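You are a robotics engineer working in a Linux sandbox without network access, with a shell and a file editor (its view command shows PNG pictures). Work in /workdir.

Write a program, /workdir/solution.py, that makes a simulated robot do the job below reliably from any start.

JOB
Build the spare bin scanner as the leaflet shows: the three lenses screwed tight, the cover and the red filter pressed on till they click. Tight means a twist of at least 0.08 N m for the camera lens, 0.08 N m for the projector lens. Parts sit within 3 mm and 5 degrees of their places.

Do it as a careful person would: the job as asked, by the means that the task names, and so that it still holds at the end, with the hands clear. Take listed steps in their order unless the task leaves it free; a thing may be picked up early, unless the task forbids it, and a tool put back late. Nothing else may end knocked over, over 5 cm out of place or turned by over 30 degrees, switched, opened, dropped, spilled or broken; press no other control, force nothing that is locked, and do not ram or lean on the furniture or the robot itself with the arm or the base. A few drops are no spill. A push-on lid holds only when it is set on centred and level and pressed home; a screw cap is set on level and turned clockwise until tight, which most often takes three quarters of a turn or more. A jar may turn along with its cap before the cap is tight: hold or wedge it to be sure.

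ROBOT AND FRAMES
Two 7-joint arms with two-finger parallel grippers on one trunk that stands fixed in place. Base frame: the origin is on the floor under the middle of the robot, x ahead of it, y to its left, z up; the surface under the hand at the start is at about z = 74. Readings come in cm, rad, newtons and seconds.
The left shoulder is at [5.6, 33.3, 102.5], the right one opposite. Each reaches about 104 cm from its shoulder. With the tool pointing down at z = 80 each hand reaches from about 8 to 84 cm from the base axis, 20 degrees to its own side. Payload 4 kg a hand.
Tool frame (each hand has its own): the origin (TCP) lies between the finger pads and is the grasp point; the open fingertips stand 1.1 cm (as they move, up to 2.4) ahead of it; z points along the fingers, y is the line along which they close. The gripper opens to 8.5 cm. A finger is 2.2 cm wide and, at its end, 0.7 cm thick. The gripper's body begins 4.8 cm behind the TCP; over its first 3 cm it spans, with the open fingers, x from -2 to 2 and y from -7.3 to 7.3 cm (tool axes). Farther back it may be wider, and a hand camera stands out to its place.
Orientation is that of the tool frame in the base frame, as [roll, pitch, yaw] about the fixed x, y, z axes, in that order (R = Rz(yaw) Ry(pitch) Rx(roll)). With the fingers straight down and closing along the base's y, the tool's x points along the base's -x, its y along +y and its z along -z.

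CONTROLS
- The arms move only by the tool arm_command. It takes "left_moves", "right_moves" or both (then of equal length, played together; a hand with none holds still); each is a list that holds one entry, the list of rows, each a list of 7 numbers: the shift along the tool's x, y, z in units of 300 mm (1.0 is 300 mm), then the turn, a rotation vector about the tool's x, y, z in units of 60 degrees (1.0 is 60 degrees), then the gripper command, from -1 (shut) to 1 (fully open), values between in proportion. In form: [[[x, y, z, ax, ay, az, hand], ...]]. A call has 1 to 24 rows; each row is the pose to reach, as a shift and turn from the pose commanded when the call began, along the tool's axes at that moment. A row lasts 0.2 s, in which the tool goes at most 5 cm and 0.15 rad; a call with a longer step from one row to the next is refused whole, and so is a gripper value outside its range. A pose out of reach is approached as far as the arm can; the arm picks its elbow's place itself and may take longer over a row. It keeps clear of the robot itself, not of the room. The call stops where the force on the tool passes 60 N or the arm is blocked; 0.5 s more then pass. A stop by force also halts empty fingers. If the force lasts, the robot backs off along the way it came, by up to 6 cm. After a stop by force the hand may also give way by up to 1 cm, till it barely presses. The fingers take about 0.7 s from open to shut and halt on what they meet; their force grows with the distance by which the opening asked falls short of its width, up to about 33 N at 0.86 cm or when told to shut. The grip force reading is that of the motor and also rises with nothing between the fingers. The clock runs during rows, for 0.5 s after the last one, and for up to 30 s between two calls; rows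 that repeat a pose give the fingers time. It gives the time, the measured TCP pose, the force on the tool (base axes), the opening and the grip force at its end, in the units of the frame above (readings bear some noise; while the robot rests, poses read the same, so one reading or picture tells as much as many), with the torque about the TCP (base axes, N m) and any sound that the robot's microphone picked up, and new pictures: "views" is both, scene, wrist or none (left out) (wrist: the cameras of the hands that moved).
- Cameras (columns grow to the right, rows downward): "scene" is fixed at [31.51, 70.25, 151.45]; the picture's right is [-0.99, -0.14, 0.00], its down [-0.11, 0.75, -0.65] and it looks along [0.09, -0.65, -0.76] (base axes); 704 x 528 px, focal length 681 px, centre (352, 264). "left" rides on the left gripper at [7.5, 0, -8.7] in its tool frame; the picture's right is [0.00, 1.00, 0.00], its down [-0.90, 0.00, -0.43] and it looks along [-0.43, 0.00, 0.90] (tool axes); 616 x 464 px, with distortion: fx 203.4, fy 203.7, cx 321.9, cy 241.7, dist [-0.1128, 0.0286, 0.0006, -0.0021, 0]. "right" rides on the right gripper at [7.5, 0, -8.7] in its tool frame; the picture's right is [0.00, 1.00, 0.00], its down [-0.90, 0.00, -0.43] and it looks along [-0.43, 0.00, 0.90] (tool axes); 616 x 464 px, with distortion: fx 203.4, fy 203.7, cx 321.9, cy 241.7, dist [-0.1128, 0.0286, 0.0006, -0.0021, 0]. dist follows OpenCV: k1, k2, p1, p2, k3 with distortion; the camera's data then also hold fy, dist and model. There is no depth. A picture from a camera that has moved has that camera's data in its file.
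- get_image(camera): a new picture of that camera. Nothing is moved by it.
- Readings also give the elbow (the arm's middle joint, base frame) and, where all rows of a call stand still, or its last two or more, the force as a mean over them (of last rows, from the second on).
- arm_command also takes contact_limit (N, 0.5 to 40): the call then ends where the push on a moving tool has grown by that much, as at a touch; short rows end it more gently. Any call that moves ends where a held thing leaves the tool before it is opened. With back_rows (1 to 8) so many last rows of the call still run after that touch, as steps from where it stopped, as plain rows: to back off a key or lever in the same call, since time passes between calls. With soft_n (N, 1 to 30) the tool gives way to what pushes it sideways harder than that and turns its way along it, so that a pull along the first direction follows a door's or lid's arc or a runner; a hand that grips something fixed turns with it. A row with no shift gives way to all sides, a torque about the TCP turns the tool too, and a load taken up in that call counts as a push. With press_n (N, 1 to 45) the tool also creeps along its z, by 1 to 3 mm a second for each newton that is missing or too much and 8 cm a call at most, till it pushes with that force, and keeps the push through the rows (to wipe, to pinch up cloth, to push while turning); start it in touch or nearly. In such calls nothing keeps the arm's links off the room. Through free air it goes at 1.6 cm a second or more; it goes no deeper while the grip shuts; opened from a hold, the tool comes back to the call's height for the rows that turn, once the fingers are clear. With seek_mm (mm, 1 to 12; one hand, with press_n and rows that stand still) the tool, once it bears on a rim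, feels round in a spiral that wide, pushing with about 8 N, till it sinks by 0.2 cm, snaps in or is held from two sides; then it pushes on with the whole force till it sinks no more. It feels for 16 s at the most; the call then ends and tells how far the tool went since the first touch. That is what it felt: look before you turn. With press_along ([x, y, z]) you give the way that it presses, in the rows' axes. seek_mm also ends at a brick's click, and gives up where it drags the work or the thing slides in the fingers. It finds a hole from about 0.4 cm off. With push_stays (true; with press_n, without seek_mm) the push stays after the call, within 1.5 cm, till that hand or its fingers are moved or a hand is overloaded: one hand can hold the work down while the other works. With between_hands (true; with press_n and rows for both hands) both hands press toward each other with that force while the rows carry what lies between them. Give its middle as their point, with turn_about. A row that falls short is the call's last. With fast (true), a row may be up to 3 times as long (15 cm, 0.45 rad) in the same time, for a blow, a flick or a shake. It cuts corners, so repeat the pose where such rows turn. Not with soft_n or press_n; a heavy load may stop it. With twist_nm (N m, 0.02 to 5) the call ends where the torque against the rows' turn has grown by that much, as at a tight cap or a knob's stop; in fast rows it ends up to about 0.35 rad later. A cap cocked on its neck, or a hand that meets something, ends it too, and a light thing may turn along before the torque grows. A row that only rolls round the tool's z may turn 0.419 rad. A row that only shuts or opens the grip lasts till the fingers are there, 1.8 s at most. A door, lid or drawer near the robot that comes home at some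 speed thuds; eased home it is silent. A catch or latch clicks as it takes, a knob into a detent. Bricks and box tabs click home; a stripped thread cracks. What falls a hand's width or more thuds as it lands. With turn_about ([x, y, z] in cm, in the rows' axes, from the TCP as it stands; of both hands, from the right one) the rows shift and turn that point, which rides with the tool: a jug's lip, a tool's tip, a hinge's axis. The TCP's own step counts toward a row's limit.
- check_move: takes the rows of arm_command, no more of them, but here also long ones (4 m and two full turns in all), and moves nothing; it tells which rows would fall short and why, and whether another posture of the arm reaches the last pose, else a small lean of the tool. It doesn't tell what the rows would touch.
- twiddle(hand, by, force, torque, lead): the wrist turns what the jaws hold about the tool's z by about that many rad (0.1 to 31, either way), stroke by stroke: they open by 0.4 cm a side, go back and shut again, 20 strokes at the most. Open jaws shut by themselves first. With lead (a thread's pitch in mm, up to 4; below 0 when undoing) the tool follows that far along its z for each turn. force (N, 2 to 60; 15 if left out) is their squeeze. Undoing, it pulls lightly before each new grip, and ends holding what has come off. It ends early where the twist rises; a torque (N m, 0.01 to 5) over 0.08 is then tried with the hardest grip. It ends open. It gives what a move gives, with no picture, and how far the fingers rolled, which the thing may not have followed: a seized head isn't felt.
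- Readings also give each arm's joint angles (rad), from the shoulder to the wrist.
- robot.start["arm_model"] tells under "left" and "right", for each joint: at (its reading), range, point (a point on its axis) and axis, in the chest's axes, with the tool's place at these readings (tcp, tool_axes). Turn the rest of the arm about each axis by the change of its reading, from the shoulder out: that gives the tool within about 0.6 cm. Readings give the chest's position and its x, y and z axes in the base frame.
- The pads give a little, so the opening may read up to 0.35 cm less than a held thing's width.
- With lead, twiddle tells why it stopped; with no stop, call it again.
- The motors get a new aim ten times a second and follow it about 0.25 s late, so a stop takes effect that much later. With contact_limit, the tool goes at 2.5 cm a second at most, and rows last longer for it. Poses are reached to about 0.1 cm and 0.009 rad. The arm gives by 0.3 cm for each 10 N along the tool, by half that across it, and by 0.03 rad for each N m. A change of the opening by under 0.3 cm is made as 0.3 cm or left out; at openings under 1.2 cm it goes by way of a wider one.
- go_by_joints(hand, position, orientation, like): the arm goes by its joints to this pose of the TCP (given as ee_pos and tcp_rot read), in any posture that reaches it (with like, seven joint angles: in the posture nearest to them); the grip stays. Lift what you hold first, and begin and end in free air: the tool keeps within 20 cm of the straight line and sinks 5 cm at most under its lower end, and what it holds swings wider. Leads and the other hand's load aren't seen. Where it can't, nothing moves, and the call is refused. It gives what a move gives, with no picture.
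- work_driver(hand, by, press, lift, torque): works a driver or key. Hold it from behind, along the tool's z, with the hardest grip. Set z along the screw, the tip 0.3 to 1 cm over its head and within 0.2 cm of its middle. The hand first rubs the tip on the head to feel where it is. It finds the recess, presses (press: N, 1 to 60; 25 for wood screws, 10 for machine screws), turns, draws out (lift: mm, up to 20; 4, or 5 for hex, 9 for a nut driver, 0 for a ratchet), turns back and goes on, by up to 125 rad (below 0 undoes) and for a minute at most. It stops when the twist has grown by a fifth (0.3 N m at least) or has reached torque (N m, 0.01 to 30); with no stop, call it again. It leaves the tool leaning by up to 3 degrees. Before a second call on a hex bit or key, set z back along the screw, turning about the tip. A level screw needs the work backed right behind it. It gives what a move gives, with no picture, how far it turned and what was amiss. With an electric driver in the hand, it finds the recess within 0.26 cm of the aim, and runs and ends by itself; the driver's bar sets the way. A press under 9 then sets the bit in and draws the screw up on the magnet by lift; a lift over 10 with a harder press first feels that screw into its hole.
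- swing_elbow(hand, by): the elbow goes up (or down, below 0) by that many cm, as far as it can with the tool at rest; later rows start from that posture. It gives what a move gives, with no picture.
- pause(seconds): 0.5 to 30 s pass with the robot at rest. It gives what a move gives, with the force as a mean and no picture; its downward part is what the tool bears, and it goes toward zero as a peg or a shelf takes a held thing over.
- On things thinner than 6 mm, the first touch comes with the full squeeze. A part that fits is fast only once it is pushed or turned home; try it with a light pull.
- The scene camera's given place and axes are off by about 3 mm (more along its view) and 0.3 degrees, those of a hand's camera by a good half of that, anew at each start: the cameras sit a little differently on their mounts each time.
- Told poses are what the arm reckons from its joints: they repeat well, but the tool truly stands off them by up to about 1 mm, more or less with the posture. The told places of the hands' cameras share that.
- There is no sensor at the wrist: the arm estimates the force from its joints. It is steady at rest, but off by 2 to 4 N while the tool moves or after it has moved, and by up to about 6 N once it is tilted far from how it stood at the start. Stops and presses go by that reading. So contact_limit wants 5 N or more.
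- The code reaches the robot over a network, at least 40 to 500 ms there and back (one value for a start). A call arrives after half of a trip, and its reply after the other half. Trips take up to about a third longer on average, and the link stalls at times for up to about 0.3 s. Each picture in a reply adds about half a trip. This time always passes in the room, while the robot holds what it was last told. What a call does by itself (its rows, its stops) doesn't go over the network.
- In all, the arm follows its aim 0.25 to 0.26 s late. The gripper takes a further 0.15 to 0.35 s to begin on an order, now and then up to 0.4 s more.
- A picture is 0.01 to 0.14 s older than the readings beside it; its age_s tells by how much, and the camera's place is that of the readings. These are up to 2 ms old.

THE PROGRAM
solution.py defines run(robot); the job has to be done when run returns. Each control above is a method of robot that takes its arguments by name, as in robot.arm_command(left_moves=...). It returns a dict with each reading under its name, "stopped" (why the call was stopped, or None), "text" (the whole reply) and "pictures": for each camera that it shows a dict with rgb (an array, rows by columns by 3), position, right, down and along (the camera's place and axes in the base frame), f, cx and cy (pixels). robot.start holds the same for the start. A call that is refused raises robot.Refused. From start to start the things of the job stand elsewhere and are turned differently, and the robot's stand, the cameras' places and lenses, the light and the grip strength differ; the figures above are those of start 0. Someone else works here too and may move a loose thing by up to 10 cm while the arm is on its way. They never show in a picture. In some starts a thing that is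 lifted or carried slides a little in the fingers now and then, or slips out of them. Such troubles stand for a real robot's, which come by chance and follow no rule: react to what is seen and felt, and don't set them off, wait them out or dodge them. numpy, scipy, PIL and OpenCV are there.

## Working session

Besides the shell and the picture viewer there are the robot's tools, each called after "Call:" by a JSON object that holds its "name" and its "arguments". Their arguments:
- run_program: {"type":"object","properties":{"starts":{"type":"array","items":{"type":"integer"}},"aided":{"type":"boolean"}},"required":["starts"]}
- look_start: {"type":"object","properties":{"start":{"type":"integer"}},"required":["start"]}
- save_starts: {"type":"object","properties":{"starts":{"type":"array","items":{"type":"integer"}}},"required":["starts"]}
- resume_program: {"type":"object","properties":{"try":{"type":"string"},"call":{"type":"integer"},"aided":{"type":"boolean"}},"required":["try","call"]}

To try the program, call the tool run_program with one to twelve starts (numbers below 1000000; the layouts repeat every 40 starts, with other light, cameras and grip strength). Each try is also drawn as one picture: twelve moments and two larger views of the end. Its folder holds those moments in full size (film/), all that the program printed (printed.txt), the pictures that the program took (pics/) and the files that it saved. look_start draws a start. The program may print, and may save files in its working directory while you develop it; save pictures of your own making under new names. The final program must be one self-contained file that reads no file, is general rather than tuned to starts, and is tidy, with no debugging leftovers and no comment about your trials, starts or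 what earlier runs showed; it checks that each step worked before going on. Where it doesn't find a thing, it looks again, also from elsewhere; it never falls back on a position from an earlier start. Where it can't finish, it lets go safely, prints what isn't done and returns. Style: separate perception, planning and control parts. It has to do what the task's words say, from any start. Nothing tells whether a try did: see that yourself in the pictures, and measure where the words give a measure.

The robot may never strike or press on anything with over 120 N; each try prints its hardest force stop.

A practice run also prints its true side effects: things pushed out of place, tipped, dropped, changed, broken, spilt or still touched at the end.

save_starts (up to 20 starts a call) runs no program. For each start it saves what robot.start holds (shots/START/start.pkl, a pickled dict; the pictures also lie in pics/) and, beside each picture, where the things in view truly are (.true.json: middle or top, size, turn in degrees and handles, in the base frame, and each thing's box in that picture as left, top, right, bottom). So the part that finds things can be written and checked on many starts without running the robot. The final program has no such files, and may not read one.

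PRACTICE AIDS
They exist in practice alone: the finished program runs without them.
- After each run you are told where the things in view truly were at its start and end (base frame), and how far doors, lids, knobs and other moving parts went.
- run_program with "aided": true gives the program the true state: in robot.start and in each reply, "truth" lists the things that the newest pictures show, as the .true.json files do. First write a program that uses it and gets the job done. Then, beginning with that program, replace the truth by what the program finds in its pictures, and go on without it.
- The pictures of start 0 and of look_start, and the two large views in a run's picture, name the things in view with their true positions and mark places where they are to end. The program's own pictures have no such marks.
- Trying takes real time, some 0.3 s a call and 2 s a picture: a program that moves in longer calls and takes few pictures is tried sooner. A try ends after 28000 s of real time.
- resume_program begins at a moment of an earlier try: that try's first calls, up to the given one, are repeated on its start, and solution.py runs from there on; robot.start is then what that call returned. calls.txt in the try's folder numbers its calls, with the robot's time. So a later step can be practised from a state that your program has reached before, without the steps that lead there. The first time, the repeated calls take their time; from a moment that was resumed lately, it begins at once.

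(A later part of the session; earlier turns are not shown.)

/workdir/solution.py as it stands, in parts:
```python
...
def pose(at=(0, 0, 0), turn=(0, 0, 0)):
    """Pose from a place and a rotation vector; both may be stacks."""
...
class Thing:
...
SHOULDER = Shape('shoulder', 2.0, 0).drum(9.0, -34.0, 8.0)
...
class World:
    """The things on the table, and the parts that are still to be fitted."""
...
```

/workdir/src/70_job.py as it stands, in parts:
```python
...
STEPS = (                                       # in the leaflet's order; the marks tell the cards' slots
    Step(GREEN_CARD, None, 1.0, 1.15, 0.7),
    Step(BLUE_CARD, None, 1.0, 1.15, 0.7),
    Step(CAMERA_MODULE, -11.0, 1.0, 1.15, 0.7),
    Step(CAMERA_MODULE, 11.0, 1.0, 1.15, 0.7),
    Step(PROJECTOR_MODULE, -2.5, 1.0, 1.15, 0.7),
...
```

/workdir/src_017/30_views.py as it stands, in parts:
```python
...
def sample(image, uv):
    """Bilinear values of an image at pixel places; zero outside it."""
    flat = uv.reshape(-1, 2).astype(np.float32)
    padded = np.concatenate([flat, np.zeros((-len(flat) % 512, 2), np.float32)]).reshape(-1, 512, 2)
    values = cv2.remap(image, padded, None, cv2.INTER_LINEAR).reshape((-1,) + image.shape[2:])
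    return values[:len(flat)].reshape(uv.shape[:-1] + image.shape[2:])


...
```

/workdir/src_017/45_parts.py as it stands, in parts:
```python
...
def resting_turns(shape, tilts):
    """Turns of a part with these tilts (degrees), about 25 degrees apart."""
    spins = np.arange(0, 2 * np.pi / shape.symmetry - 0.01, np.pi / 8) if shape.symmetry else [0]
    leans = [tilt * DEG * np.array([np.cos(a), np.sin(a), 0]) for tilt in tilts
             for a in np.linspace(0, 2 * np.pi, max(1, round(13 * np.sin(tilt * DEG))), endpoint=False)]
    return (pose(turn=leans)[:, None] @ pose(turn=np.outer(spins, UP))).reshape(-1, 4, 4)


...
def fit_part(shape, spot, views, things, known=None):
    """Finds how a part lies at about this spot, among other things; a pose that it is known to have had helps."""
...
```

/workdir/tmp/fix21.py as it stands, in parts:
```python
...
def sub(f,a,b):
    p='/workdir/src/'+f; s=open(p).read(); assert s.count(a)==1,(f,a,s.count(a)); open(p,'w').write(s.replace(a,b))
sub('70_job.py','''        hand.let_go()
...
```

```bash
cd /workdir && cat src/45_parts.py src/48_world.py
```

```text
FLAT = (BOARD, CHASSIS, COVER, SCANNER)         # things that a part may lie on


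def resting_turns(shape, tilts):
    """Turns of a part with these tilts (degrees), about 25 degrees apart."""
    spins = np.arange(0, 2 * np.pi / shape.symmetry - 0.01, np.pi / 8) if shape.symmetry else [0]
    leans = [tilt * DEG * np.array([np.cos(a), np.sin(a), 0]) for tilt in tilts
             for a in np.linspace(0, 2 * np.pi, max(1, round(13 * np.sin(tilt * DEG))), endpoint=False)]
    return (pose(turn=leans)[:, None] @ pose(turn=np.outer(spins, UP))).reshape(-1, 4, 4)


def ground_under(points, things):
    """Height of the table, or of the flat things on it, under points."""
    height = np.full(points.shape[:-1], TABLE_TOP)
    for thing in things:
        if thing.shape in FLAT:
            local = apply(inverse(thing.pose), points)[..., :2]
            for lo, hi in thing.shape.boxes:
                over = np.all((local > lo[:2]) & (local < hi[:2]), axis=-1)
                height = np.where(over, np.maximum(height, thing.pose[2, 3] + hi[2]), height)
            for x, half_x, half_y in POCKETS if thing.shape is CHASSIS else ():
                over = np.all(np.abs(local - (x, 0)) < (half_x + 0.2, half_y + 0.2), axis=-1)
                height = np.where(over, thing.pose[2, 3] + 1.0, height)
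    return height


def height_over_ground(shape, poses, things):
    points = apply(poses, shape.skin)
    return np.min(points[..., 2] - ground_under(points, things), axis=-1)


def best_views(views, point, count):
    """Near views of a point from differing directions."""
    around = point + lattice((-1.5, -1.5, 0), (1.5, 1.5, 1.5), 1.5)
    merit = np.array([view.sees(around).mean() ** 2 / length(view.eye - point) for view in views])
    sight = unit(np.reshape([view.eye for view in views], (-1, 3)) - point)
    chosen = []
    while len(chosen) < count and np.any(merit > 0.002):
        chosen.append(merit.argmax())
        merit *= ramp(length(sight - sight[chosen[-1]]), 0, 0.35)
    return [views[i] for i in chosen]


def distinct(shape, poses, score, count):
    """The best poses of a stack, no two alike."""
    middles, chosen = apply(poses, [shape.middle])[:, 0], []
    for i in np.argsort(-score):
        spin = wrap(yaw_of(inverse(poses[chosen]) @ poses[i]) * shape.symmetry)
        alike = (length(middles[chosen] - middles[i]) < 0.25) & (poses[chosen, :3, 2] @ poses[i, :3, 2] > 0.99)
        if not np.any(alike & (np.abs(spin) < 0.3)):
            chosen.append(i)
        if len(chosen) == count:
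            break
    return poses[chosen]


def rank(shape, poses, views, things):
    """Like judge, and poses count for less that float, lie in another thing or stand on their head."""
    score, share, sought = judge(shape, poses, views)
    share = share * np.minimum(sought / (0.28 * shape.edges[:, 6] @ shape.edges[:, 7]), 1)
    off = np.clip(np.abs(height_over_ground(shape, poses, things)) - 0.3, 0, 1)
    core = apply(poses, (shape.corners[::3] + shape.middle) / 2)
    for thing in things:
        if thing.shape not in FLAT:
            off += 3 * np.mean(thing.clearance(core) < 0, axis=1)
    return score - 2.5 * off - 1.5 * ramp(tilt_of(poses), 100 * DEG, 120 * DEG), share - 0.1 * off


def spill(shape, poses, views, spot):
    """How much of the part's colour that the pictures show round a spot lies outside the part's outline."""
    if shape.colour not in ('orange', 'red'):
        return 0.0
    outside, total = 0.0, 8.0
    for view in views:
        around = spot + lattice((-2.8, -2.8, 0), (2.8, 2.8, 0), 0.4) @ view.camera[:3, :3].T
        around = around[(likeness(view.colours(view.project(around)), shape.colour) > 0.7) & view.sees(around)]
        beyond = apply(inverse(poses), around + 6 * unit(around - view.eye))
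        outside += np.sum(~shape.hides(beyond, apply(inverse(poses), [view.eye]), skin=-0.12), 1)
        total += len(around)
    return outside / total


def set_down(shape, turns, places, things):
    """Poses with these turns that touch the ground under these places."""
    poses = shifted(turns, places - apply(turns, [shape.middle])[:, 0])
    return shifted(poses, -np.outer(height_over_ground(shape, poses, things), UP))


def first_guesses(shape, spot, known, things, chance):
    """Poses from which to begin a fit; the cover is too long to turn much as it falls."""
    if shape is COVER:
        yaws, leans = chance.normal(yaw_of(known), 0.1, 2000), chance.normal(0, (0.4, 0.05, 0), (2000, 3))
        turns, scatter = pose(turn=np.outer(yaws, UP)) @ pose(turn=leans), 4.0
    else:
        turns, scatter = np.concatenate([resting_turns(shape, (0, 0, 0, 0, 20, 20, 40, 65, 90))] * (1 if shape.symmetry else 3)), 0.5
    return set_down(shape, turns, spot + chance.normal(0, scatter, (len(turns), 3)), things)


def further_guesses(shape, best, things, chance):
    """Poses that look much like the best ones so far."""
    if shape is COVER:
        return np.repeat(best, 100, 0) @ pose(*chance.normal(0, [[(3, 0.8, 0.4)], [(0.2, 0.01, 0.01)]], (2, 100 * len(best), 3)))
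    quarters = pose(turn=np.vstack([np.eye(3) * k * np.pi / 2 for k in (0, 0, 1, 2, 3)]))
    turns = (best.take([0, 0, 0, -2, -1], axis=0, mode='wrap')[:, None] @ quarters).reshape(-1, 4, 4)
    turns = pose(turn=chance.normal(0, 0.15, (len(turns), 3))) @ turns
    return set_down(shape, turns, apply(best[0], shape.middle) + chance.normal(0, 0.35, (len(turns), 3)), things)


def fit_part(shape, spot, views, things, known=None):
    """Finds how a part lies at about this spot, among other things; a pose that it is known to have had helps."""
    near = [thing for thing in things if thing.clearance(spot) < 6 + shape.size.max() / 2]
    screened = best_views([view.among(near) for view in views], spot + 3 * UP * (shape is COVER), 4)
    if not screened:
        return None
    quick = [view.among([]) for view in screened[:2]]
    chance = np.random.default_rng(len(views))

    def improve(poses, stages):
        for used, reaches, keep in stages:
            poses = refine(shape, poses, used, reaches)
            score = rank(shape, poses, used, near)[0] - 15 * spill(shape, poses, used[:2], spot)
            poses = distinct(shape, poses, score, keep)
        return poses

    poses = first_guesses(shape, spot, known, near, chance)
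    best = improve(poses, ((quick, (7, 5), 40), (screened[:3], (4, 3), 10), (screened, (2.5, 2), 3)))
    if known is not None:
        best = np.concatenate([best, known[None]])
    for _ in range(3):
        before, poses = best[0], np.concatenate([best, further_guesses(shape, best, near, chance)])
        best = improve(poses, ((screened[:3], (5, 3), 10), (screened, (2.5, 2, 1.5), 3)))
        if distance(best[0], before) < 0.15 and best[0, :3, 2] @ before[:3, 2] > 0.995:
            break
    share = rank(shape, best[:1], screened, near)[1][0] * (1.0 if len(screened) > 1 else 0.7)     # one view may mislead
    return come_to_rest(Thing(shape, best[0], share, resting=False), screened, things)


def set_flat(shape, T, things):
    """The nearest pose in which a part rests flat on the ground; None if there is none close by."""
    upward = T[2, :3]
    faces = np.eye(3) if shape.symmetry else np.array([UP, unit(upward * (1, 1, 0))])
    face = faces[np.abs(faces @ upward).argmax()]
    if abs(face @ upward) < np.cos(11 * DEG):
        return None
    flat = turned(T, turn_onto(T[:3, :3] @ face * np.sign(face @ upward), UP), apply(T, shape.middle))
    flat = shifted(flat, UP * (ground_under(apply(flat, shape.middle), things) - apply(flat, shape.corners)[:, 2].min()))
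    inner = apply(flat, shape.skin - 0.3 * unit(shape.skin - shape.middle))
    return flat if np.all(inner[:, 2] > ground_under(inner, things) - 0.05) else None


def come_to_rest(part, views, things):
    """The part resting flat on the ground if the pictures bear that out, else as it was fitted."""
    flat = set_flat(part.shape, part.pose, things)
    if flat is not None:
        flat = refine(part.shape, flat[None], views, (3, 2, 1.5), STANDING)
        share = judge(part.shape, np.array([flat[0], part.pose]), views)[1]
        if share[0] > 0.8 * share[1]:
            return Thing(part.shape, flat[0], part.share)
    return part


def blueness(card, views):
    """Above zero if a card at this pose looks blue, below zero if it looks green."""
    samples, total, weights = GREEN_CARD.patches[GREEN_CARD.patches[:, 6] > 0], 0.0, 1.0
    for view in views:
        points = apply(card, samples[:, :3])
        weight = ramp(np.sum(unit(view.eye - points) * (samples[:, 3:6] @ card[:3, :3].T), -1), 0.1, 0.5) * view.sees(points)
        _, green, blue = view.colours(view.project(points)).T
        total, weights = total + weight @ ((blue - green) / (blue + green) - 0.04), weights + weight.sum()
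    return total / weights


def hollowness(T, views):
    """How much darker the far side of the face that a filter shows is than its middle: the mark of its hollow side."""
    face = apply(T, FILTER.middle + UP * np.copysign(FILTER.size[2] / 2, T[2, 2]))
    total, weights = 0.0, 0.2
    for view in views:
        sight = unit(face - view.eye)
        far = unit(sight - T[:3, 2] * (sight @ T[:3, 2]))
        wall, floor = (face + radius * apply(pose(turn=np.outer((-0.5, 0, 0.5), T[:3, 2])), [far])[:, 0] for radius in (1.17, 0.3))
        weight = ramp(abs(sight @ T[:3, 2]), 0.97, 0.92) * view.sees(np.vstack([wall, floor])).all()
        light = [view.colours(view.project(points)).sum() for points in (floor, wall)]
        total, weights = total + weight * np.log(light[0] / light[1]), weights + weight
    return total / weights


def faced_rightly(T, believed, views):
    """A filter's pose, turned over at need: by the look of its upper face, or as believed while it stands on its rim."""
    wrong = (hollowness(T, views) > 0.2) == (T[2, 2] > 0) if abs(T[2, 2]) > 0.6 else T[:3, 2] @ believed[:3, 2] < 0
    return turned(T, np.pi * T[:3, 1], apply(T, FILTER.middle)) if wrong else T


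def cards_in_rack(views, board):
    """The cards that stand in the rack's slots."""
    slots = board.pose @ pose([(-27.2, y, 1.0) for y in (6.0, -4.0)])
    views = [view.among([board]) for view in best_views(views, slots[:, :3, 3].mean(0), 4)]
    if not views:
        return []
    slots = refine(GREEN_CARD, slots, views, (3, 2, 1.5), (0.3, 0.3, 0.001, 1e-4, 1e-4, 0.03))
    share = np.maximum(*(judge(shape, slots, views)[1] for shape in CARDS))
    blue = np.array([blueness(slot, views) for slot in slots]) * (share > SURE)
    return [Thing(BLUE_CARD if blue[i] > blue[1 - i] else GREEN_CARD, slots[i], share[i]) for i in (0, 1) if share[i] > SURE]


class Spots:
    """Places in a stretch of the table where something small stands out, and the colours there."""

    NAMES = ('orange', 'red', 'green', 'blue', 'black', 'pale')

    def __init__(self, views, things, middle, half):
        self.level = Level(middle, half, BOARD_TOP)
        self.level.points[..., 2] = np.maximum(ground_under(self.level.points, things), BOARD_TOP) + 1.2
        self.maps = dict(zip(('corners',) + self.NAMES, np.moveaxis(self.level.mean(views, self._features), -1, 0)))

    def _features(self, colours):
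        inside = cv2.erode((colours.max(-1) > 0.04).astype(np.float32), np.ones((5, 5)))
        xx, xy, yy = np.moveaxis(self.level.smooth(slope_tensor(colours) * inside[..., None], 0.8), -1, 0)
        least = (xx + yy) / 2 - np.sqrt((xx - yy) ** 2 / 4 + xy * xy)
        return np.stack([least / (least + 0.12)] + [likeness(colours, name) for name in self.NAMES], -1)

    def of(self, colour, things, count):
        """The likeliest spots for a part of this colour, clear of the things known."""
        level, evidence = self.level, self.level.smooth(self.maps[colour], 0.9)
        zones = [1.0]
        if colour in ('black', 'pale'):         # the chassis and the cover look like these, so they are searched last
            evidence = self.maps['corners'] * (0.3 + np.minimum(evidence, 0.45))
            aside = self._clear_of([thing for thing in things if thing.shape in (CHASSIS, COVER, SCANNER)], 1.1)
            zones = [aside, 1 - aside]
        evidence = evidence * self._clear_of([thing for thing in things if thing.shape not in FLAT], 0.0)
        return [level.points[cell] for zone in zones
                for cell in level.peaks(level.smooth(evidence * zone, 1.0 if colour == 'pale' else 0.4), 3.0, count, 0.03)]

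    def _clear_of(self, things, depth):
        each = [0.1 + 0.9 * ramp(thing.clearance(self.level.points - depth * UP), 0.0, 0.9) for thing in things]
        return np.prod(each, axis=0).astype(np.float32)


SURE, LIKELY = 0.5, 0.36                        # shares of a fit


def strikes(part, mistakes):
    """How often such a part was wrongly taken to be at this place."""
    return sum(other.shape is part.shape and length(other.middle - part.middle) < 1.5 for other in mistakes)


class Search:
    """A search for parts in some views, apart from the things known.

    Hints are likely poses; mistakes are earlier finds that proved wrong.
    """

    def __init__(self, views, things, hints, mistakes):
        self.views, self.things, self.hints, self.mistakes = views, list(things), hints, mistakes

    def credit(self, fit):
        return fit.share - 0.1 * strikes(fit, self.mistakes)

    def choose(self, wanted, fits):
        """The best fits, one for each wanted shape and no two at one place."""
        wanted, chosen = list(wanted), []
        for fit in sorted(fits, key=self.credit, reverse=True):
            if fit.shape in wanted and fit.share > LIKELY and all(length(fit.middle - c.middle) > 2.3 for c in chosen):
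                wanted.remove(fit.shape)
                chosen.append(fit)
        return chosen

    def at_hints(self, wanted):
        fits = (fit_part(hint.shape, hint.middle, self.views, self.things, hint.pose) for hint in self.hints if hint.shape in wanted)
        return list(filter(None, fits))

    def small_parts(self, wanted, middle, half):
        """Those of the wanted parts that are found in a stretch of the table."""
        spots, found = Spots(self.views, self.things, middle, half), []
        for colour in ('green', 'blue', 'orange', 'red', 'black', 'pale'):
            missing = [shape for shape in wanted if shape.colour.replace('silver', 'pale') == colour]
            fits = self.at_hints(missing)
            for count, spot in enumerate(spots.of(colour, self.things, len(missing) + 3) if missing else [], 1):
                fits += filter(None, (fit_part(shape, spot, self.views, self.things) for shape in dict.fromkeys(missing)))
                chosen = self.choose(missing, fits)
                if len(chosen) == len(missing) and min(map(self.credit, chosen)) > max(SURE + 0.05 * (len(missing) - count), 0.45):
                    break
            chosen = self.choose(missing, fits)
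            found, self.things = found + chosen, self.things + chosen
        return found

    def cover(self, board, scanner):
        """The cover, flat on the board or else as it may have fallen."""
        T, share = find_on_board(COVER, [view.without([scanner]) for view in self.views], board.pose)
        return self.choose([COVER], [fit for fit in [Thing(COVER, T, share)] + self.at_hints([COVER]) if fit.share > 0.42])
# ======================================================================
# Perception: what is known of the table
# ======================================================================

def closer_fit(shape, T, views, leeway, scatter):
    """A known pose made exact by new views: the pose and its share."""
    starts = shifted(np.tile(T, (9, 1, 1)), scatter * lattice((-1, -1, 0), (1, 1, 0), 1))
    poses = refine(shape, starts, views, (5, 4, 3, 2, 1.5), leeway)
    score, share, _ = judge(shape, poses, views)
    return poses[score.argmax()], share[score.argmax()]


def agree(part, T, within, tilt):
    """Whether a fitted pose is about that of an upright part."""
    return length(apply(T, part.shape.middle) - part.middle) < within and tilt_of(T) < tilt


def well_known(part):
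    """Whether a part can be gripped without a study; cards and the heat sink look much alike in other poses."""
    plain = part.untouched and part.resting and part.share > SURE and part.shape not in CARDS + (HEAT_SINK,)
    return plain or part.placed or bool(part.views)


class World:
    """The things on the table, and the parts that are still to be fitted."""

    def __init__(self, needed, fixed):
        self.needed, self.fixed = list(needed), list(fixed)
        self.board = self.scanner = None
        self.slots = dict(zip(CARDS, SLOTS))
        self.loose, self.fitted = [], []        # the fitted parts' poses are in the scanner's frame
        self.mistakes = []                      # finds that proved wrong

    def seated(self):
        return [Thing(part.shape, self.scanner.pose @ part.pose) for part in self.fitted]

    def things(self, but=None):
        known = [self.board, self.scanner] + self.fixed + self.seated() + self.loose
        return [thing for thing in known if thing is not None and thing is not but]

    def around(self, thing):
        return [other for other in self.things(thing) if other.clearance(thing.middle) < 8 + thing.shape.size.max() / 2]

    def missing(self):
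        return list((Counter(self.needed) - Counter(part.shape for part in self.loose)).elements())

    def scanner_top(self):
        return max(apply(thing.pose, thing.shape.corners)[:, 2].max() for thing in [self.scanner] + self.seated())

    def note_fitted(self, part):
        self.needed.remove(part.shape)
        if part.shape is COVER:
            self.scanner.shape, self.fitted = SCANNER, []
        else:
            self.fitted.append(Thing(part.shape, inverse(self.scanner.pose) @ part.pose))

    def find_board(self, views):
        T, share = find_board(views)
        if share > 0.3:
            self.board = Thing(BOARD, T, share)
        return share > 0.3

    def find_surroundings(self, views):
        basket, leaflet, shirt = (find(views, self.board.pose) for find in (find_basket, find_leaflet, find_cloth))
        found = [Thing(BASKET, basket), Thing(LEAFLET, leaflet), Thing(shirt, pose())]
        self.fixed += [thing for thing in found if thing.shape is not None and thing.pose is not None]

    def find_scanner(self, views):
        shape = self.scanner.shape if self.scanner else CHASSIS
        T, share = find_on_board(shape, views, self.board.pose)
        if share > LIKELY:
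            self.scanner = Thing(shape, T, share)
        return share > LIKELY

    def calibrate(self, wide, close):
        """Learns how a camera sits from its views of the chassis; false if the close ones don't all agree then."""
        if len(close) < 2 or not (self.check_scanner(close[-1]) or self.find_scanner(close[-2:])):
            return False
        self.scanner.pose = calibrate(CHASSIS, self.scanner.pose, wide + close)
        return all(judge(CHASSIS, self.scanner.pose[None], [view])[1][0] > SURE for view in close)

    def read_marks(self, views):
        """Which slot has the green mark beside it, and which the blue."""
        marks = apply(self.scanner.pose, [(x, -3.4, 0.62) for x in SLOTS])
        votes = 0
        for view in views:
            colours = view.colours(view.project(marks))
            votes += (likeness(colours, 'green') - likeness(colours, 'blue')) * view.among([self.scanner]).sees(marks) @ (1, -1)
        self.slots = dict(zip(CARDS, SLOTS if votes >= 0 else SLOTS[::-1]))

    def check_scanner(self, view, load=None):
        """Makes the scanner's pose exact for this hand; false if the view doesn't show it there."""
        screens = self.around(self.scanner) + ([Thing(load.shape, view.tool @ load.pose)] if load else [])
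        T, share = closer_fit(self.scanner.shape, self.scanner.pose, [view.among(screens)], (1, 1, 0.1, 0.002, 0.002, 0.1), 0.2)
        if share > SURE:
            self.scanner.pose, self.scanner.share = flat_pose(T[0, 3], T[1, 3], BOARD_TOP, yaw_of(T)), share
        return share > SURE

    def check_part(self, part, views):
        """Makes a part's pose exact; false if the new views don't show it there."""
        views, earlier = ([view.among(self.around(part)) for view in some] for some in (views, part.views))
        leeway = (1, 1, 0.06, 1e-4, 1e-4, 0.5) if part.resting else (0.5, 0.5, 0.3, 0.15, 0.15, 0.15)
        T, _ = closer_fit(part.shape, part.pose, views + earlier, leeway, 0.15 if earlier else 0.35)
        share = judge(part.shape, T[None], views)[1][0]
        if share > LIKELY:
            part.pose, part.share = shifted(T, part.resting * (part.pose - T)[2, 3] * UP), share
        return share > LIKELY

    def study(self, part, views):
        """Fits a part anew from close views; false if they don't show it."""
        self.loose.remove(part)
        found = part if stands_in_slot(part) else fit_part(part.shape, part.middle, views, self.things(), part.pose)
        if not (views and found and found.share > LIKELY and self.check_part(found, views)):
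            return False
        if found.shape in CARDS and (blueness(found.pose, views) > 0) != (found.shape is BLUE_CARD):
            return False
        if found.shape is FILTER:
            found.pose = faced_rightly(found.pose, part.pose, [view.among(self.around(found)) for view in views])
        found.views = tuple(views)
        self.loose.append(found)
        return True

    def plainly_seated(self, part, view):
        """Whether one view leaves no doubt that a part has this pose."""
        T, share = closer_fit(part.shape, part.pose, [view.among(self.around(part))], (0.3, 0.3, 0.3, 0.1, 0.1, 0.05), 0.08)
        return share > 0.62 and agree(part, T, 0.4, 4 * DEG)

    def best_seen_seated(self, part, views):
        """Whether of all poses near by, this one explains the views best."""
        found = fit_part(part.shape, part.middle, views, self.things(but=part), part.pose)
        return bool(found) and found.share > LIKELY and agree(part, found.pose, 0.6, (15 if part.shape in CARDS else 9) * DEG)

    def search(self, views, middle, half, hints=()):
        """Forgets the loose parts that these views show to be gone, and seeks the missing ones in a stretch of the table."""
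        for part in list(self.loose):
            showing = best_views([view.among(self.around(part)) for view in views], part.middle, 3)
            if len(showing) > 1 and np.all(np.abs(part.middle[:2] - middle[:2]) < half) and not self.check_part(part, showing):
                self.loose.remove(part)
        if COVER in self.missing():
            self.loose += Search(views, self.things(), hints, self.mistakes).cover(self.board, self.scanner)
        if set(CARDS) & set(self.missing()):
            self.loose += [card for card in cards_in_rack(views, self.board) if card.shape in self.missing()
                           and all(other.clearance(card.middle) > 0.1 for other in self.loose)]
        wanted = [shape for shape in self.missing() if shape is not COVER]
        if wanted:
            marks = [Thing(MARK, self.scanner.pose @ pose((x, 0, 0))) for x in SLOTS]
            search = Search([view.without(marks) for view in views], self.things(), hints, self.mistakes)
            self.loose += search.small_parts(wanted, middle, half)
```

```bash
cd /workdir && awk 'length>132{print FILENAME":"FNR": "$0}' src/*.py; cat tools/drop.py; cat tools/verify.py; cat tools/lint.py
```

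```text
src/30_views.py:115:         return (sample(self.rgb, uv + 0.35) / np.float32(2) + sample(self.rgb, uv - 0.35) / np.float32(2) + 4) / (self.source.grey + 4)
src/45_parts.py:95:         turns, scatter = np.concatenate([resting_turns(shape, (0, 0, 0, 0, 20, 20, 40, 65, 90))] * (1 if shape.symmetry else 3)), 0.5
src/45_parts.py:268:         fits = (fit_part(hint.shape, hint.middle, self.views, self.things, hint.pose) for hint in self.hints if hint.shape in wanted)
src/70_job.py:43:         self.world = World([step.shape for step in STEPS], [Thing(SHOULDER, pose(hand.arm.shoulder)) for hand in self.hands.values()])

# ---- forced drops (development) ----
_D={}
_travel=Hand.travel
def _dropping(h,goal,things,look=False):
    if 'rng' not in _D:
        _D['rng']=np.random.default_rng(int(h.readings['time']*1000)+int(abs(h.tool[0,3])*100))
        _D['left']={s.name:int(_D['rng'].uniform()<p) for s,p in ((GREEN_CARD,.25),(BLUE_CARD,.25),(CAMERA_MODULE,.4),(PROJECTOR_MODULE,.4),(HEAT_SINK,.4),(COVER,.5),(CAMERA_LENS,.4),(PROJECTOR_LENS,.4),(FILTER,1))}
        _say('DROPS',[k for k,v in _D['left'].items() if v])
    if h.load and _D['left'].get(h.load.shape.name,0)>0:
        _D['left'][h.load.shape.name]-=1
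        rng=_D['rng']
        way=route(h.arm,h.aim,goal,h.width,things,h.load)
        k=max(1,int(len(way)*rng.uniform(0.15,1.0)))
        h.follow(way[:k])
        if h.load.shape is FILTER and rng.uniform()<0.7:
            h.move(shifted(h.aim,5*UP)@pose(turn=(0,0.7,0)))
        load,h.load=h.load,None
        h.set_fingers(min(h.width+1.0,8.5)); h.still(2)
        part=Thing(load.shape,h.tool@load.pose)
        _say('FORCED DROP',load.shape.name,part.middle)
        raise Lost('slipped out of the fingers (forced)',part)
    return _travel(h,goal,things,look)
Hand.travel=_dropping
import pickle,sys,glob,numpy as np
for f in sorted(glob.glob('/workdir/runs/%s_*/log.pkl'%sys.argv[1])):
    L=pickle.load(open(f,'rb')); last={}; out=[]
    for c in L:
        T=c[2].get('truth',[]); ch=[t for t in T if t['name']=='scanner chassis']
        if not ch: continue
        a=np.radians(ch[0]['yaw']); R=np.array([[np.cos(a),np.sin(a)],[-np.sin(a),np.cos(a)]])
        for t in T:
            if t['name'] in('green circuit card','blue circuit card','heat sink','projector module','camera module'):
                p=R@(np.array(t['centre'][:2])-ch[0]['centre'][:2])
                if abs(p[1])<2 and abs(p[0])<14: last[t['name'][:6]+('+' if p[0]>0 else '-')]='%.1f,%.1f,%.1f/%d'%(*p,t['centre'][2],t['tilt'])
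    print(f.split('/')[-2][-2:],' '.join(k+v for k,v in sorted(last.items())))
import ast,sys,re,builtins,collections
src=open('/workdir/solution.py').read(); tree=ast.parse(src)
names=collections.Counter(re.findall(r'[A-Za-z_]\w*',re.sub(r'#.*','',src)))
defs=set()
for n in ast.walk(tree):
    if isinstance(n,(ast.FunctionDef,ast.ClassDef)): defs.add(n.name)
    elif isinstance(n,ast.Name) and isinstance(n.ctx,ast.Store): defs.add(n.id)
    elif isinstance(n,ast.arg): defs.add(n.arg)
    elif isinstance(n,ast.alias): defs.add((n.asname or n.name).split('.')[0])
    elif isinstance(n,ast.ExceptHandler) and n.name: defs.add(n.name)
    elif isinstance(n,ast.Attribute) and isinstance(n.ctx,ast.Store): defs.add(n.attr)
print('used once:',[d for d in defs if names[d]<2 and not d.startswith('__') and d!='run'])
print('undefined:',{n.id for n in ast.walk(tree) if isinstance(n,ast.Name) and isinstance(n.ctx,ast.Load) and n.id not in defs and not hasattr(builtins,n.id)})
for f in ast.walk(tree):
    if isinstance(f,ast.FunctionDef):
        st={n.id for n in ast.walk(f) if isinstance(n,ast.Name) and isinstance(n.ctx,ast.Store)}|{a.arg for a in f.args.args}
        ld={n.id for n in ast.walk(f) if isinstance(n,ast.Name) and isinstance(n.ctx,ast.Load)}
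        u=st-ld-{'_','self'}
        if u: print('unused in',f.name,u)
print('long lines:',sum(len(l)>132 for l in src.split('\n')),max(map(len,src.split('\n'))))
```

```bash
cd /workdir && cat src/50_reach.py; ls runs | sed 's/.*_start//' | sort -n | uniq | tr '\n' ' '; grep -l "slipped" runs/01[0-9]_*/dbg.txt | sed 's/.*_start//; s/\/.*//' | sort -n | uniq | tr '\n' ' '
```

```text
# ======================================================================
# Planning: where a hand can go
# ======================================================================

DOWN = pose(turn=(0, np.pi, 0))                 # fingers down, camera toward the robot
CLUTTER = Thing(Shape('clutter', 2.0).solid((0, -90, TABLE_TOP), (110, 90, 79.0)), pose())      # room for any loose part


def tool_down(at, roll, lean=(0, 0, 0)):
    return pose(at, lean) @ pose(turn=np.multiply.outer(roll, UP)) @ DOWN


def lean_of(tools):
    return np.arccos(np.clip(-tools[..., 2, 2], -1, 1))


def backed(tools, by):
    return tools @ pose((0, 0, -by))


class Kinematics:
    """An arm with its elbow up."""

    EASY = np.array([(-2.4, 2.4), (-0.3, 1.9), (-1, 1), (0.45, 2.46), (-1.6, 1.6), (0.15, 1.9), (-2.55, 2.55)])

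    def __init__(self, model, chest):
        self.at, self.points = np.array(model['at']), apply(chest, model['point'])
        self.axes = unit(np.array(model['axis']) @ chest[:3, :3].T)
        tool = pose(model['tcp'])
        tool[:3, :3] = np.transpose(model['tool_axes'])
        self.tool, self.shoulder = chest @ tool, self.points[1]
        self.sign = np.sign(self.shoulder[1])

    def bearing(self, points):
        away = np.asarray(points) - self.shoulder
        return np.arctan2(away[..., 1], away[..., 0])

    def forward(self, joints):
        T, points, axes = np.tile(np.eye(4), (len(joints), 1, 1)), [], []
        for point, axis, turn in zip(self.points, self.axes, (joints - self.at).T):
            points.append(T[:, :3, :3] @ point + T[:, :3, 3])
            axes.append(T[:, :3, :3] @ axis)
            T = T @ pose(point, np.outer(turn, axis)) @ pose(-point)
        return T @ self.tool, np.stack(points, 1), np.stack(axes, 1)

    def solve(self, tools):
        """Joint angles for a stack of tool poses, and how far (rad) they stay inside their easy ranges."""
        joints, free = np.tile([0, 0.5, 0, 1.6, 0, 1.05, 0.0], (len(tools), 1)), [0, 1, 3, 4, 5]
        joints[:, 0] = self.axes[0, 2] * self.bearing(backed(tools, 31)[:, :3, 3])
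        for _ in range(12):
            T, points, axes = self.forward(joints)
            miss = np.c_[tools[:, :3, 3] - T[:, :3, 3], 30 * (tools[:, :3, 2] - T[:, :3, 2])]
            rates = np.concatenate([np.cross(axes, T[:, None, :3, 3] - points), 30 * np.cross(axes, T[:, None, :3, 2])], -1)
            rates = rates[:, free]
            step = np.linalg.solve(rates @ np.swapaxes(rates, 1, 2) + 2 * np.eye(5), rates @ miss[..., None])[..., 0]
            joints[:, free] += step / np.maximum(np.abs(step).max(1, keepdims=True) / 0.4, 1)
        joints[:, 6] = yaw_of(inverse(T) @ tools) * np.sign(np.sum(axes[:, 6] * T[:, :3, 2], 1))
        ease = np.minimum(joints - self.EASY[:, 0], self.EASY[:, 1] - joints).min(1)
        outward = np.minimum(tools[:, 1, 3] * self.sign, points[:, 5, 1] * self.sign)
        ease = np.minimum(ease, (outward + 30) / 60)            # the other arm waits on the far side
        ease = np.minimum(ease, np.min(length(points[:, 5:, :2]) - (9, 14), 1) / 20)        # the trunk
        return joints, np.where(length(miss) < 0.2, ease, -1.0)

    def ease(self, tools):
        return self.solve(tools)[1]


@lru_cache(maxsize=None)
def hand_points(opening):
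    """Points on the hand's surface, and the margin that each wants."""
    boxes = finger_boxes(opening) + HAND_BOXES
    grades = [(0.55, 0.1), (0.9, 0.15), (1.3, 0.3), (1.3, 0.3), (2.0, 0.4)] * 2 + [(2.5, 0.7), (5.0, 1.5), (2.0, 0.7), (4.0, 1.2)]
    points, margins = [], []
    for (lo, hi), (step, margin) in zip(boxes, grades):
        filled = lattice(lo, hi, step)
        points.append(filled[box_clearance(filled, lo, hi) > -0.01])
        margins += [margin] * len(points[-1])
    return np.vstack(points), np.array(margins)


def room(tools, opening, things, load=None, berth=0.0):
    """The spare room (cm, 3 at most) round a hand and its load at a stack of poses, less a berth round small parts."""
    points, margins = hand_points(round(float(opening), 1))
    if load is not None:
        skin = load.shape.skin[::1 + len(load.shape.skin) // 250]
        points, margins = np.vstack([points, apply(load.pose, skin)]), np.r_[margins, np.zeros(len(skin))]
    cloud = apply(tools, points).astype(np.float32)
    least = cloud[..., 2] - TABLE_TOP
    for thing in things:
        corners = apply(thing.pose, thing.shape.corners)
        lo, hi = corners.min(0) - 3.5, corners.max(0) + 3.5
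        near = (cloud[..., 2] < hi[2]) & (cloud[..., 0] > lo[0]) & (cloud[..., 0] < hi[0])
        near &= (cloud[..., 1] > lo[1]) & (cloud[..., 1] < hi[1])
        least[near] = np.minimum(least[near], thing.clearance(cloud[near]) - berth * (thing.shape.size.max() < 5))
    return np.minimum((least - margins).min(-1), 3.0)


def straight(start, goal, pace, turning=0.13):
    """Poses along the straight way to a goal, one for each row of a command."""
    turn = turn_between(start, goal)
    count = int(max(distance(start, goal) / pace, length(turn) / turning)) + 1
    share = np.arange(1, count + 1)[:, None] / count
    return shifted(turned(np.tile(start, (count, 1, 1)), share * turn), share * (goal - start)[:3, 3])


def in_rows(start, poses):
    """The way through these poses with no step longer than a row allows."""
    return np.concatenate([straight(a, b, 4.9, 0.146) for a, b in zip([start, *poses], poses)])


def swing(arm, start, goal, pace):
    """Poses from start to goal that pass round the shoulder, and roll and lean in a way that the wrist allows."""
    leans = [turn_onto(-UP, T[:3, 2]) if lean_of(T) > 1e-4 else np.zeros(3) for T in (start, goal)]
    rolls = [yaw_of(pose(turn=-lean) @ T @ DOWN) for lean, T in zip(leans, (start, goal))]
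    ends = np.array([start[:3, 3], goal[:3, 3]])
    nearest = min(length((ends - arm.shoulder)[:, :2]).min(), 33.0)
    short, ways = wrap(rolls[1] - rolls[0]), []
    for fade, roll in itertools.product((1, 3), (short, short - np.copysign(2 * np.pi, short))):
        leaning = length(leans[1] - leans[0]) if fade == 1 else fade * length(np.array(leans)).max()
        count = int(max(1.1 * distance(start, goal) / pace, (abs(roll) + leaning) / 0.14)) + 1
        share = np.arange(1, count + 1)[:, None] / count
        at = ends[0] + share * (ends[1] - ends[0])
        away = (at - arm.shoulder) * (1, 1, 0)
        at += unit(away) * np.maximum(nearest - length(away), 0)[:, None]
        lean = leans[0] * ramp(share, 1 / fade, 0) + leans[1] * ramp(share, 1 - 1 / fade, 1)
        poses = tool_down(at, rolls[0] + share[:, 0] * roll, lean)
        joints = arm.solve(np.concatenate([start[None], poses]))[0]
        seam, folded = np.abs(np.diff(joints[:, 6])).max() > np.pi, joints[:, 5].min() < min(joints[[0, -1], 5].min(), 0.3) - 0.05
        if not (seam or folded):
            return poses
        ways.append((seam, -joints[:, 5].min(), poses))
    return min(ways, key=lambda way: way[:2])[2]


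def route(arm, start, goal, opening, things, load=None, pace=4.4):
    """A way up, across and down that is as low as it can be while clear of all things."""
    best, best_room = None, -np.inf
    lowest = min(start[2, 3], goal[2, 3])
    for height in lowest + np.array([0, 2, 4, 6, 9, 13, 18]):
        top, over = (shifted(T, UP * max(height - T[2, 3], 0)) for T in (start, goal))
        across = swing(arm, top, over, pace)
        spare = room(swing(arm, top, over, 1.5) if len(across) < 8 else across, opening, things + [CLUTTER], load).min()
        if spare > best_room + 0.2:
            rise = [straight(start, top, pace), top[None]] if distance(start, top) > 0.1 else []
            fall = [over[None], straight(over, goal, 2.5)] if distance(over, goal) > 0.1 else []
            best, best_room = np.concatenate(rise + [across] + fall), spare
        if spare > 1.8:
            break
    return best


def within_reach(arm, tools):
    """Tool poses moved toward or away from the shoulder to where the arm gets with ease."""
    away = (tools[:, :3, 3] - arm.shoulder) * (1, 1, 0)
    return shifted(tools, unit(away) * (np.clip(length(away), 28, 68) - length(away))[:, None])


def viewpoints(arm, point, opening, things, load=None, height=12.0, aside=6.0):
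    """Tool poses from which the camera sees a point well, from this far aside and each from another side."""
    rolls = np.arange(12) * np.pi / 6
    for lift in (0, 4, 9):
        tools = within_reach(arm, tool_down(np.asarray(point) + UP * (height + lift), rolls) @ pose((aside - 7.5, 0, 0)))
        good = (arm.ease(tools) > 0.02) & (room(tools, opening, things + [CLUTTER], load) > 1.0)
        if good.sum() >= 5:
            break
    return tools[good]


def spread_out(arm, start, tools, count):
    """A few of the tool poses, about a quarter of a roll apart, in the order of the least rolling."""
    if len(tools) <= count:
        return tools
    wrist = arm.solve(np.concatenate([start[None], tools]))[0][:, 6]
    now, wrist = wrist[0], wrist[1:]
    span = min(1.6 * (count - 1), np.ptp(wrist))
    middle = np.clip(now, wrist.min() + span / 2, wrist.max() - span / 2)
    wanted = middle + np.linspace(-span, span, count) / 2 * (1 if now < middle else -1)
    return tools[list(dict.fromkeys(np.abs(wrist - wanted[:, None]).argmin(1)))]


0 1 3 4 5 8 10 11 12 13 14 23 26 28 30 38 41 42 43 45 46 47 48 49 50 51 53 55 56 57 58 59 60 61 62 64 65 66 67 68 69 70 71 72 73 74 75 1 4 23 42 45 48 51 53 57 58 68 69 70 72 
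```

```bash
cd /workdir && cat > tmp/fix22.py <<'E'
def sub(f,a,b):
    p='/workdir/src/'+f; s=open(p).read(); assert s.count(a)==1,(f,a,s.count(a)); open(p,'w').write(s.replace(a,b))
sub('30_views.py','''        return (sample(self.rgb, uv + 0.35) / np.float32(2) + sample(self.rgb, uv - 0.35) / np.float32(2) + 4) / (self.source.grey + 4)
''','''        mean = sample(self.rgb, uv + 0.35) / np.float32(2) + sample(self.rgb, uv - 0.35) / np.float32(2)
        return (mean + 4) / (self.source.grey + 4)
''')
sub('45_parts.py','''        turns, scatter = np.concatenate([resting_turns(shape, (0, 0, 0, 0, 20, 20, 40, 65, 90))] * (1 if shape.symmetry else 3)), 0.5
''','''        turns = resting_turns(shape, (0, 0, 0, 0, 20, 20, 40, 65, 90))
        turns, scatter = np.concatenate([turns] * (1 if shape.symmetry else 3)), 0.5
''')
sub('45_parts.py','''        fits = (fit_part(hint.shape, hint.middle, self.views, self.things, hint.pose) for hint in self.hints if hint.shape in wanted)
        return list(filter(None, fits))
''','''        hints = [hint for hint in self.hints if hint.shape in wanted]
        return list(filter(None, (fit_part(hint.shape, hint.middle, self.views, self.things, hint.pose) for hint in hints)))
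''')
sub('70_job.py','''        self.world = World([step.shape for step in STEPS], [Thing(SHOULDER, pose(hand.arm.shoulder)) for hand in self.hands.values()])
''','''        shoulders = [Thing(SHOULDER, pose(hand.arm.shoulder)) for hand in self.hands.values()]
        self.world = World([step.shape for step in STEPS], shoulders)
''')
E
python3 tmp/fix22.py; tools/build.sh; python3 tools/lint.py; cp solution.py final_candidate_020.py; rm -rf src_020; cp -r src src_020; tools/build.sh drop 3500
```

```text
used once: []
undefined: set()
long lines: 0 132
```

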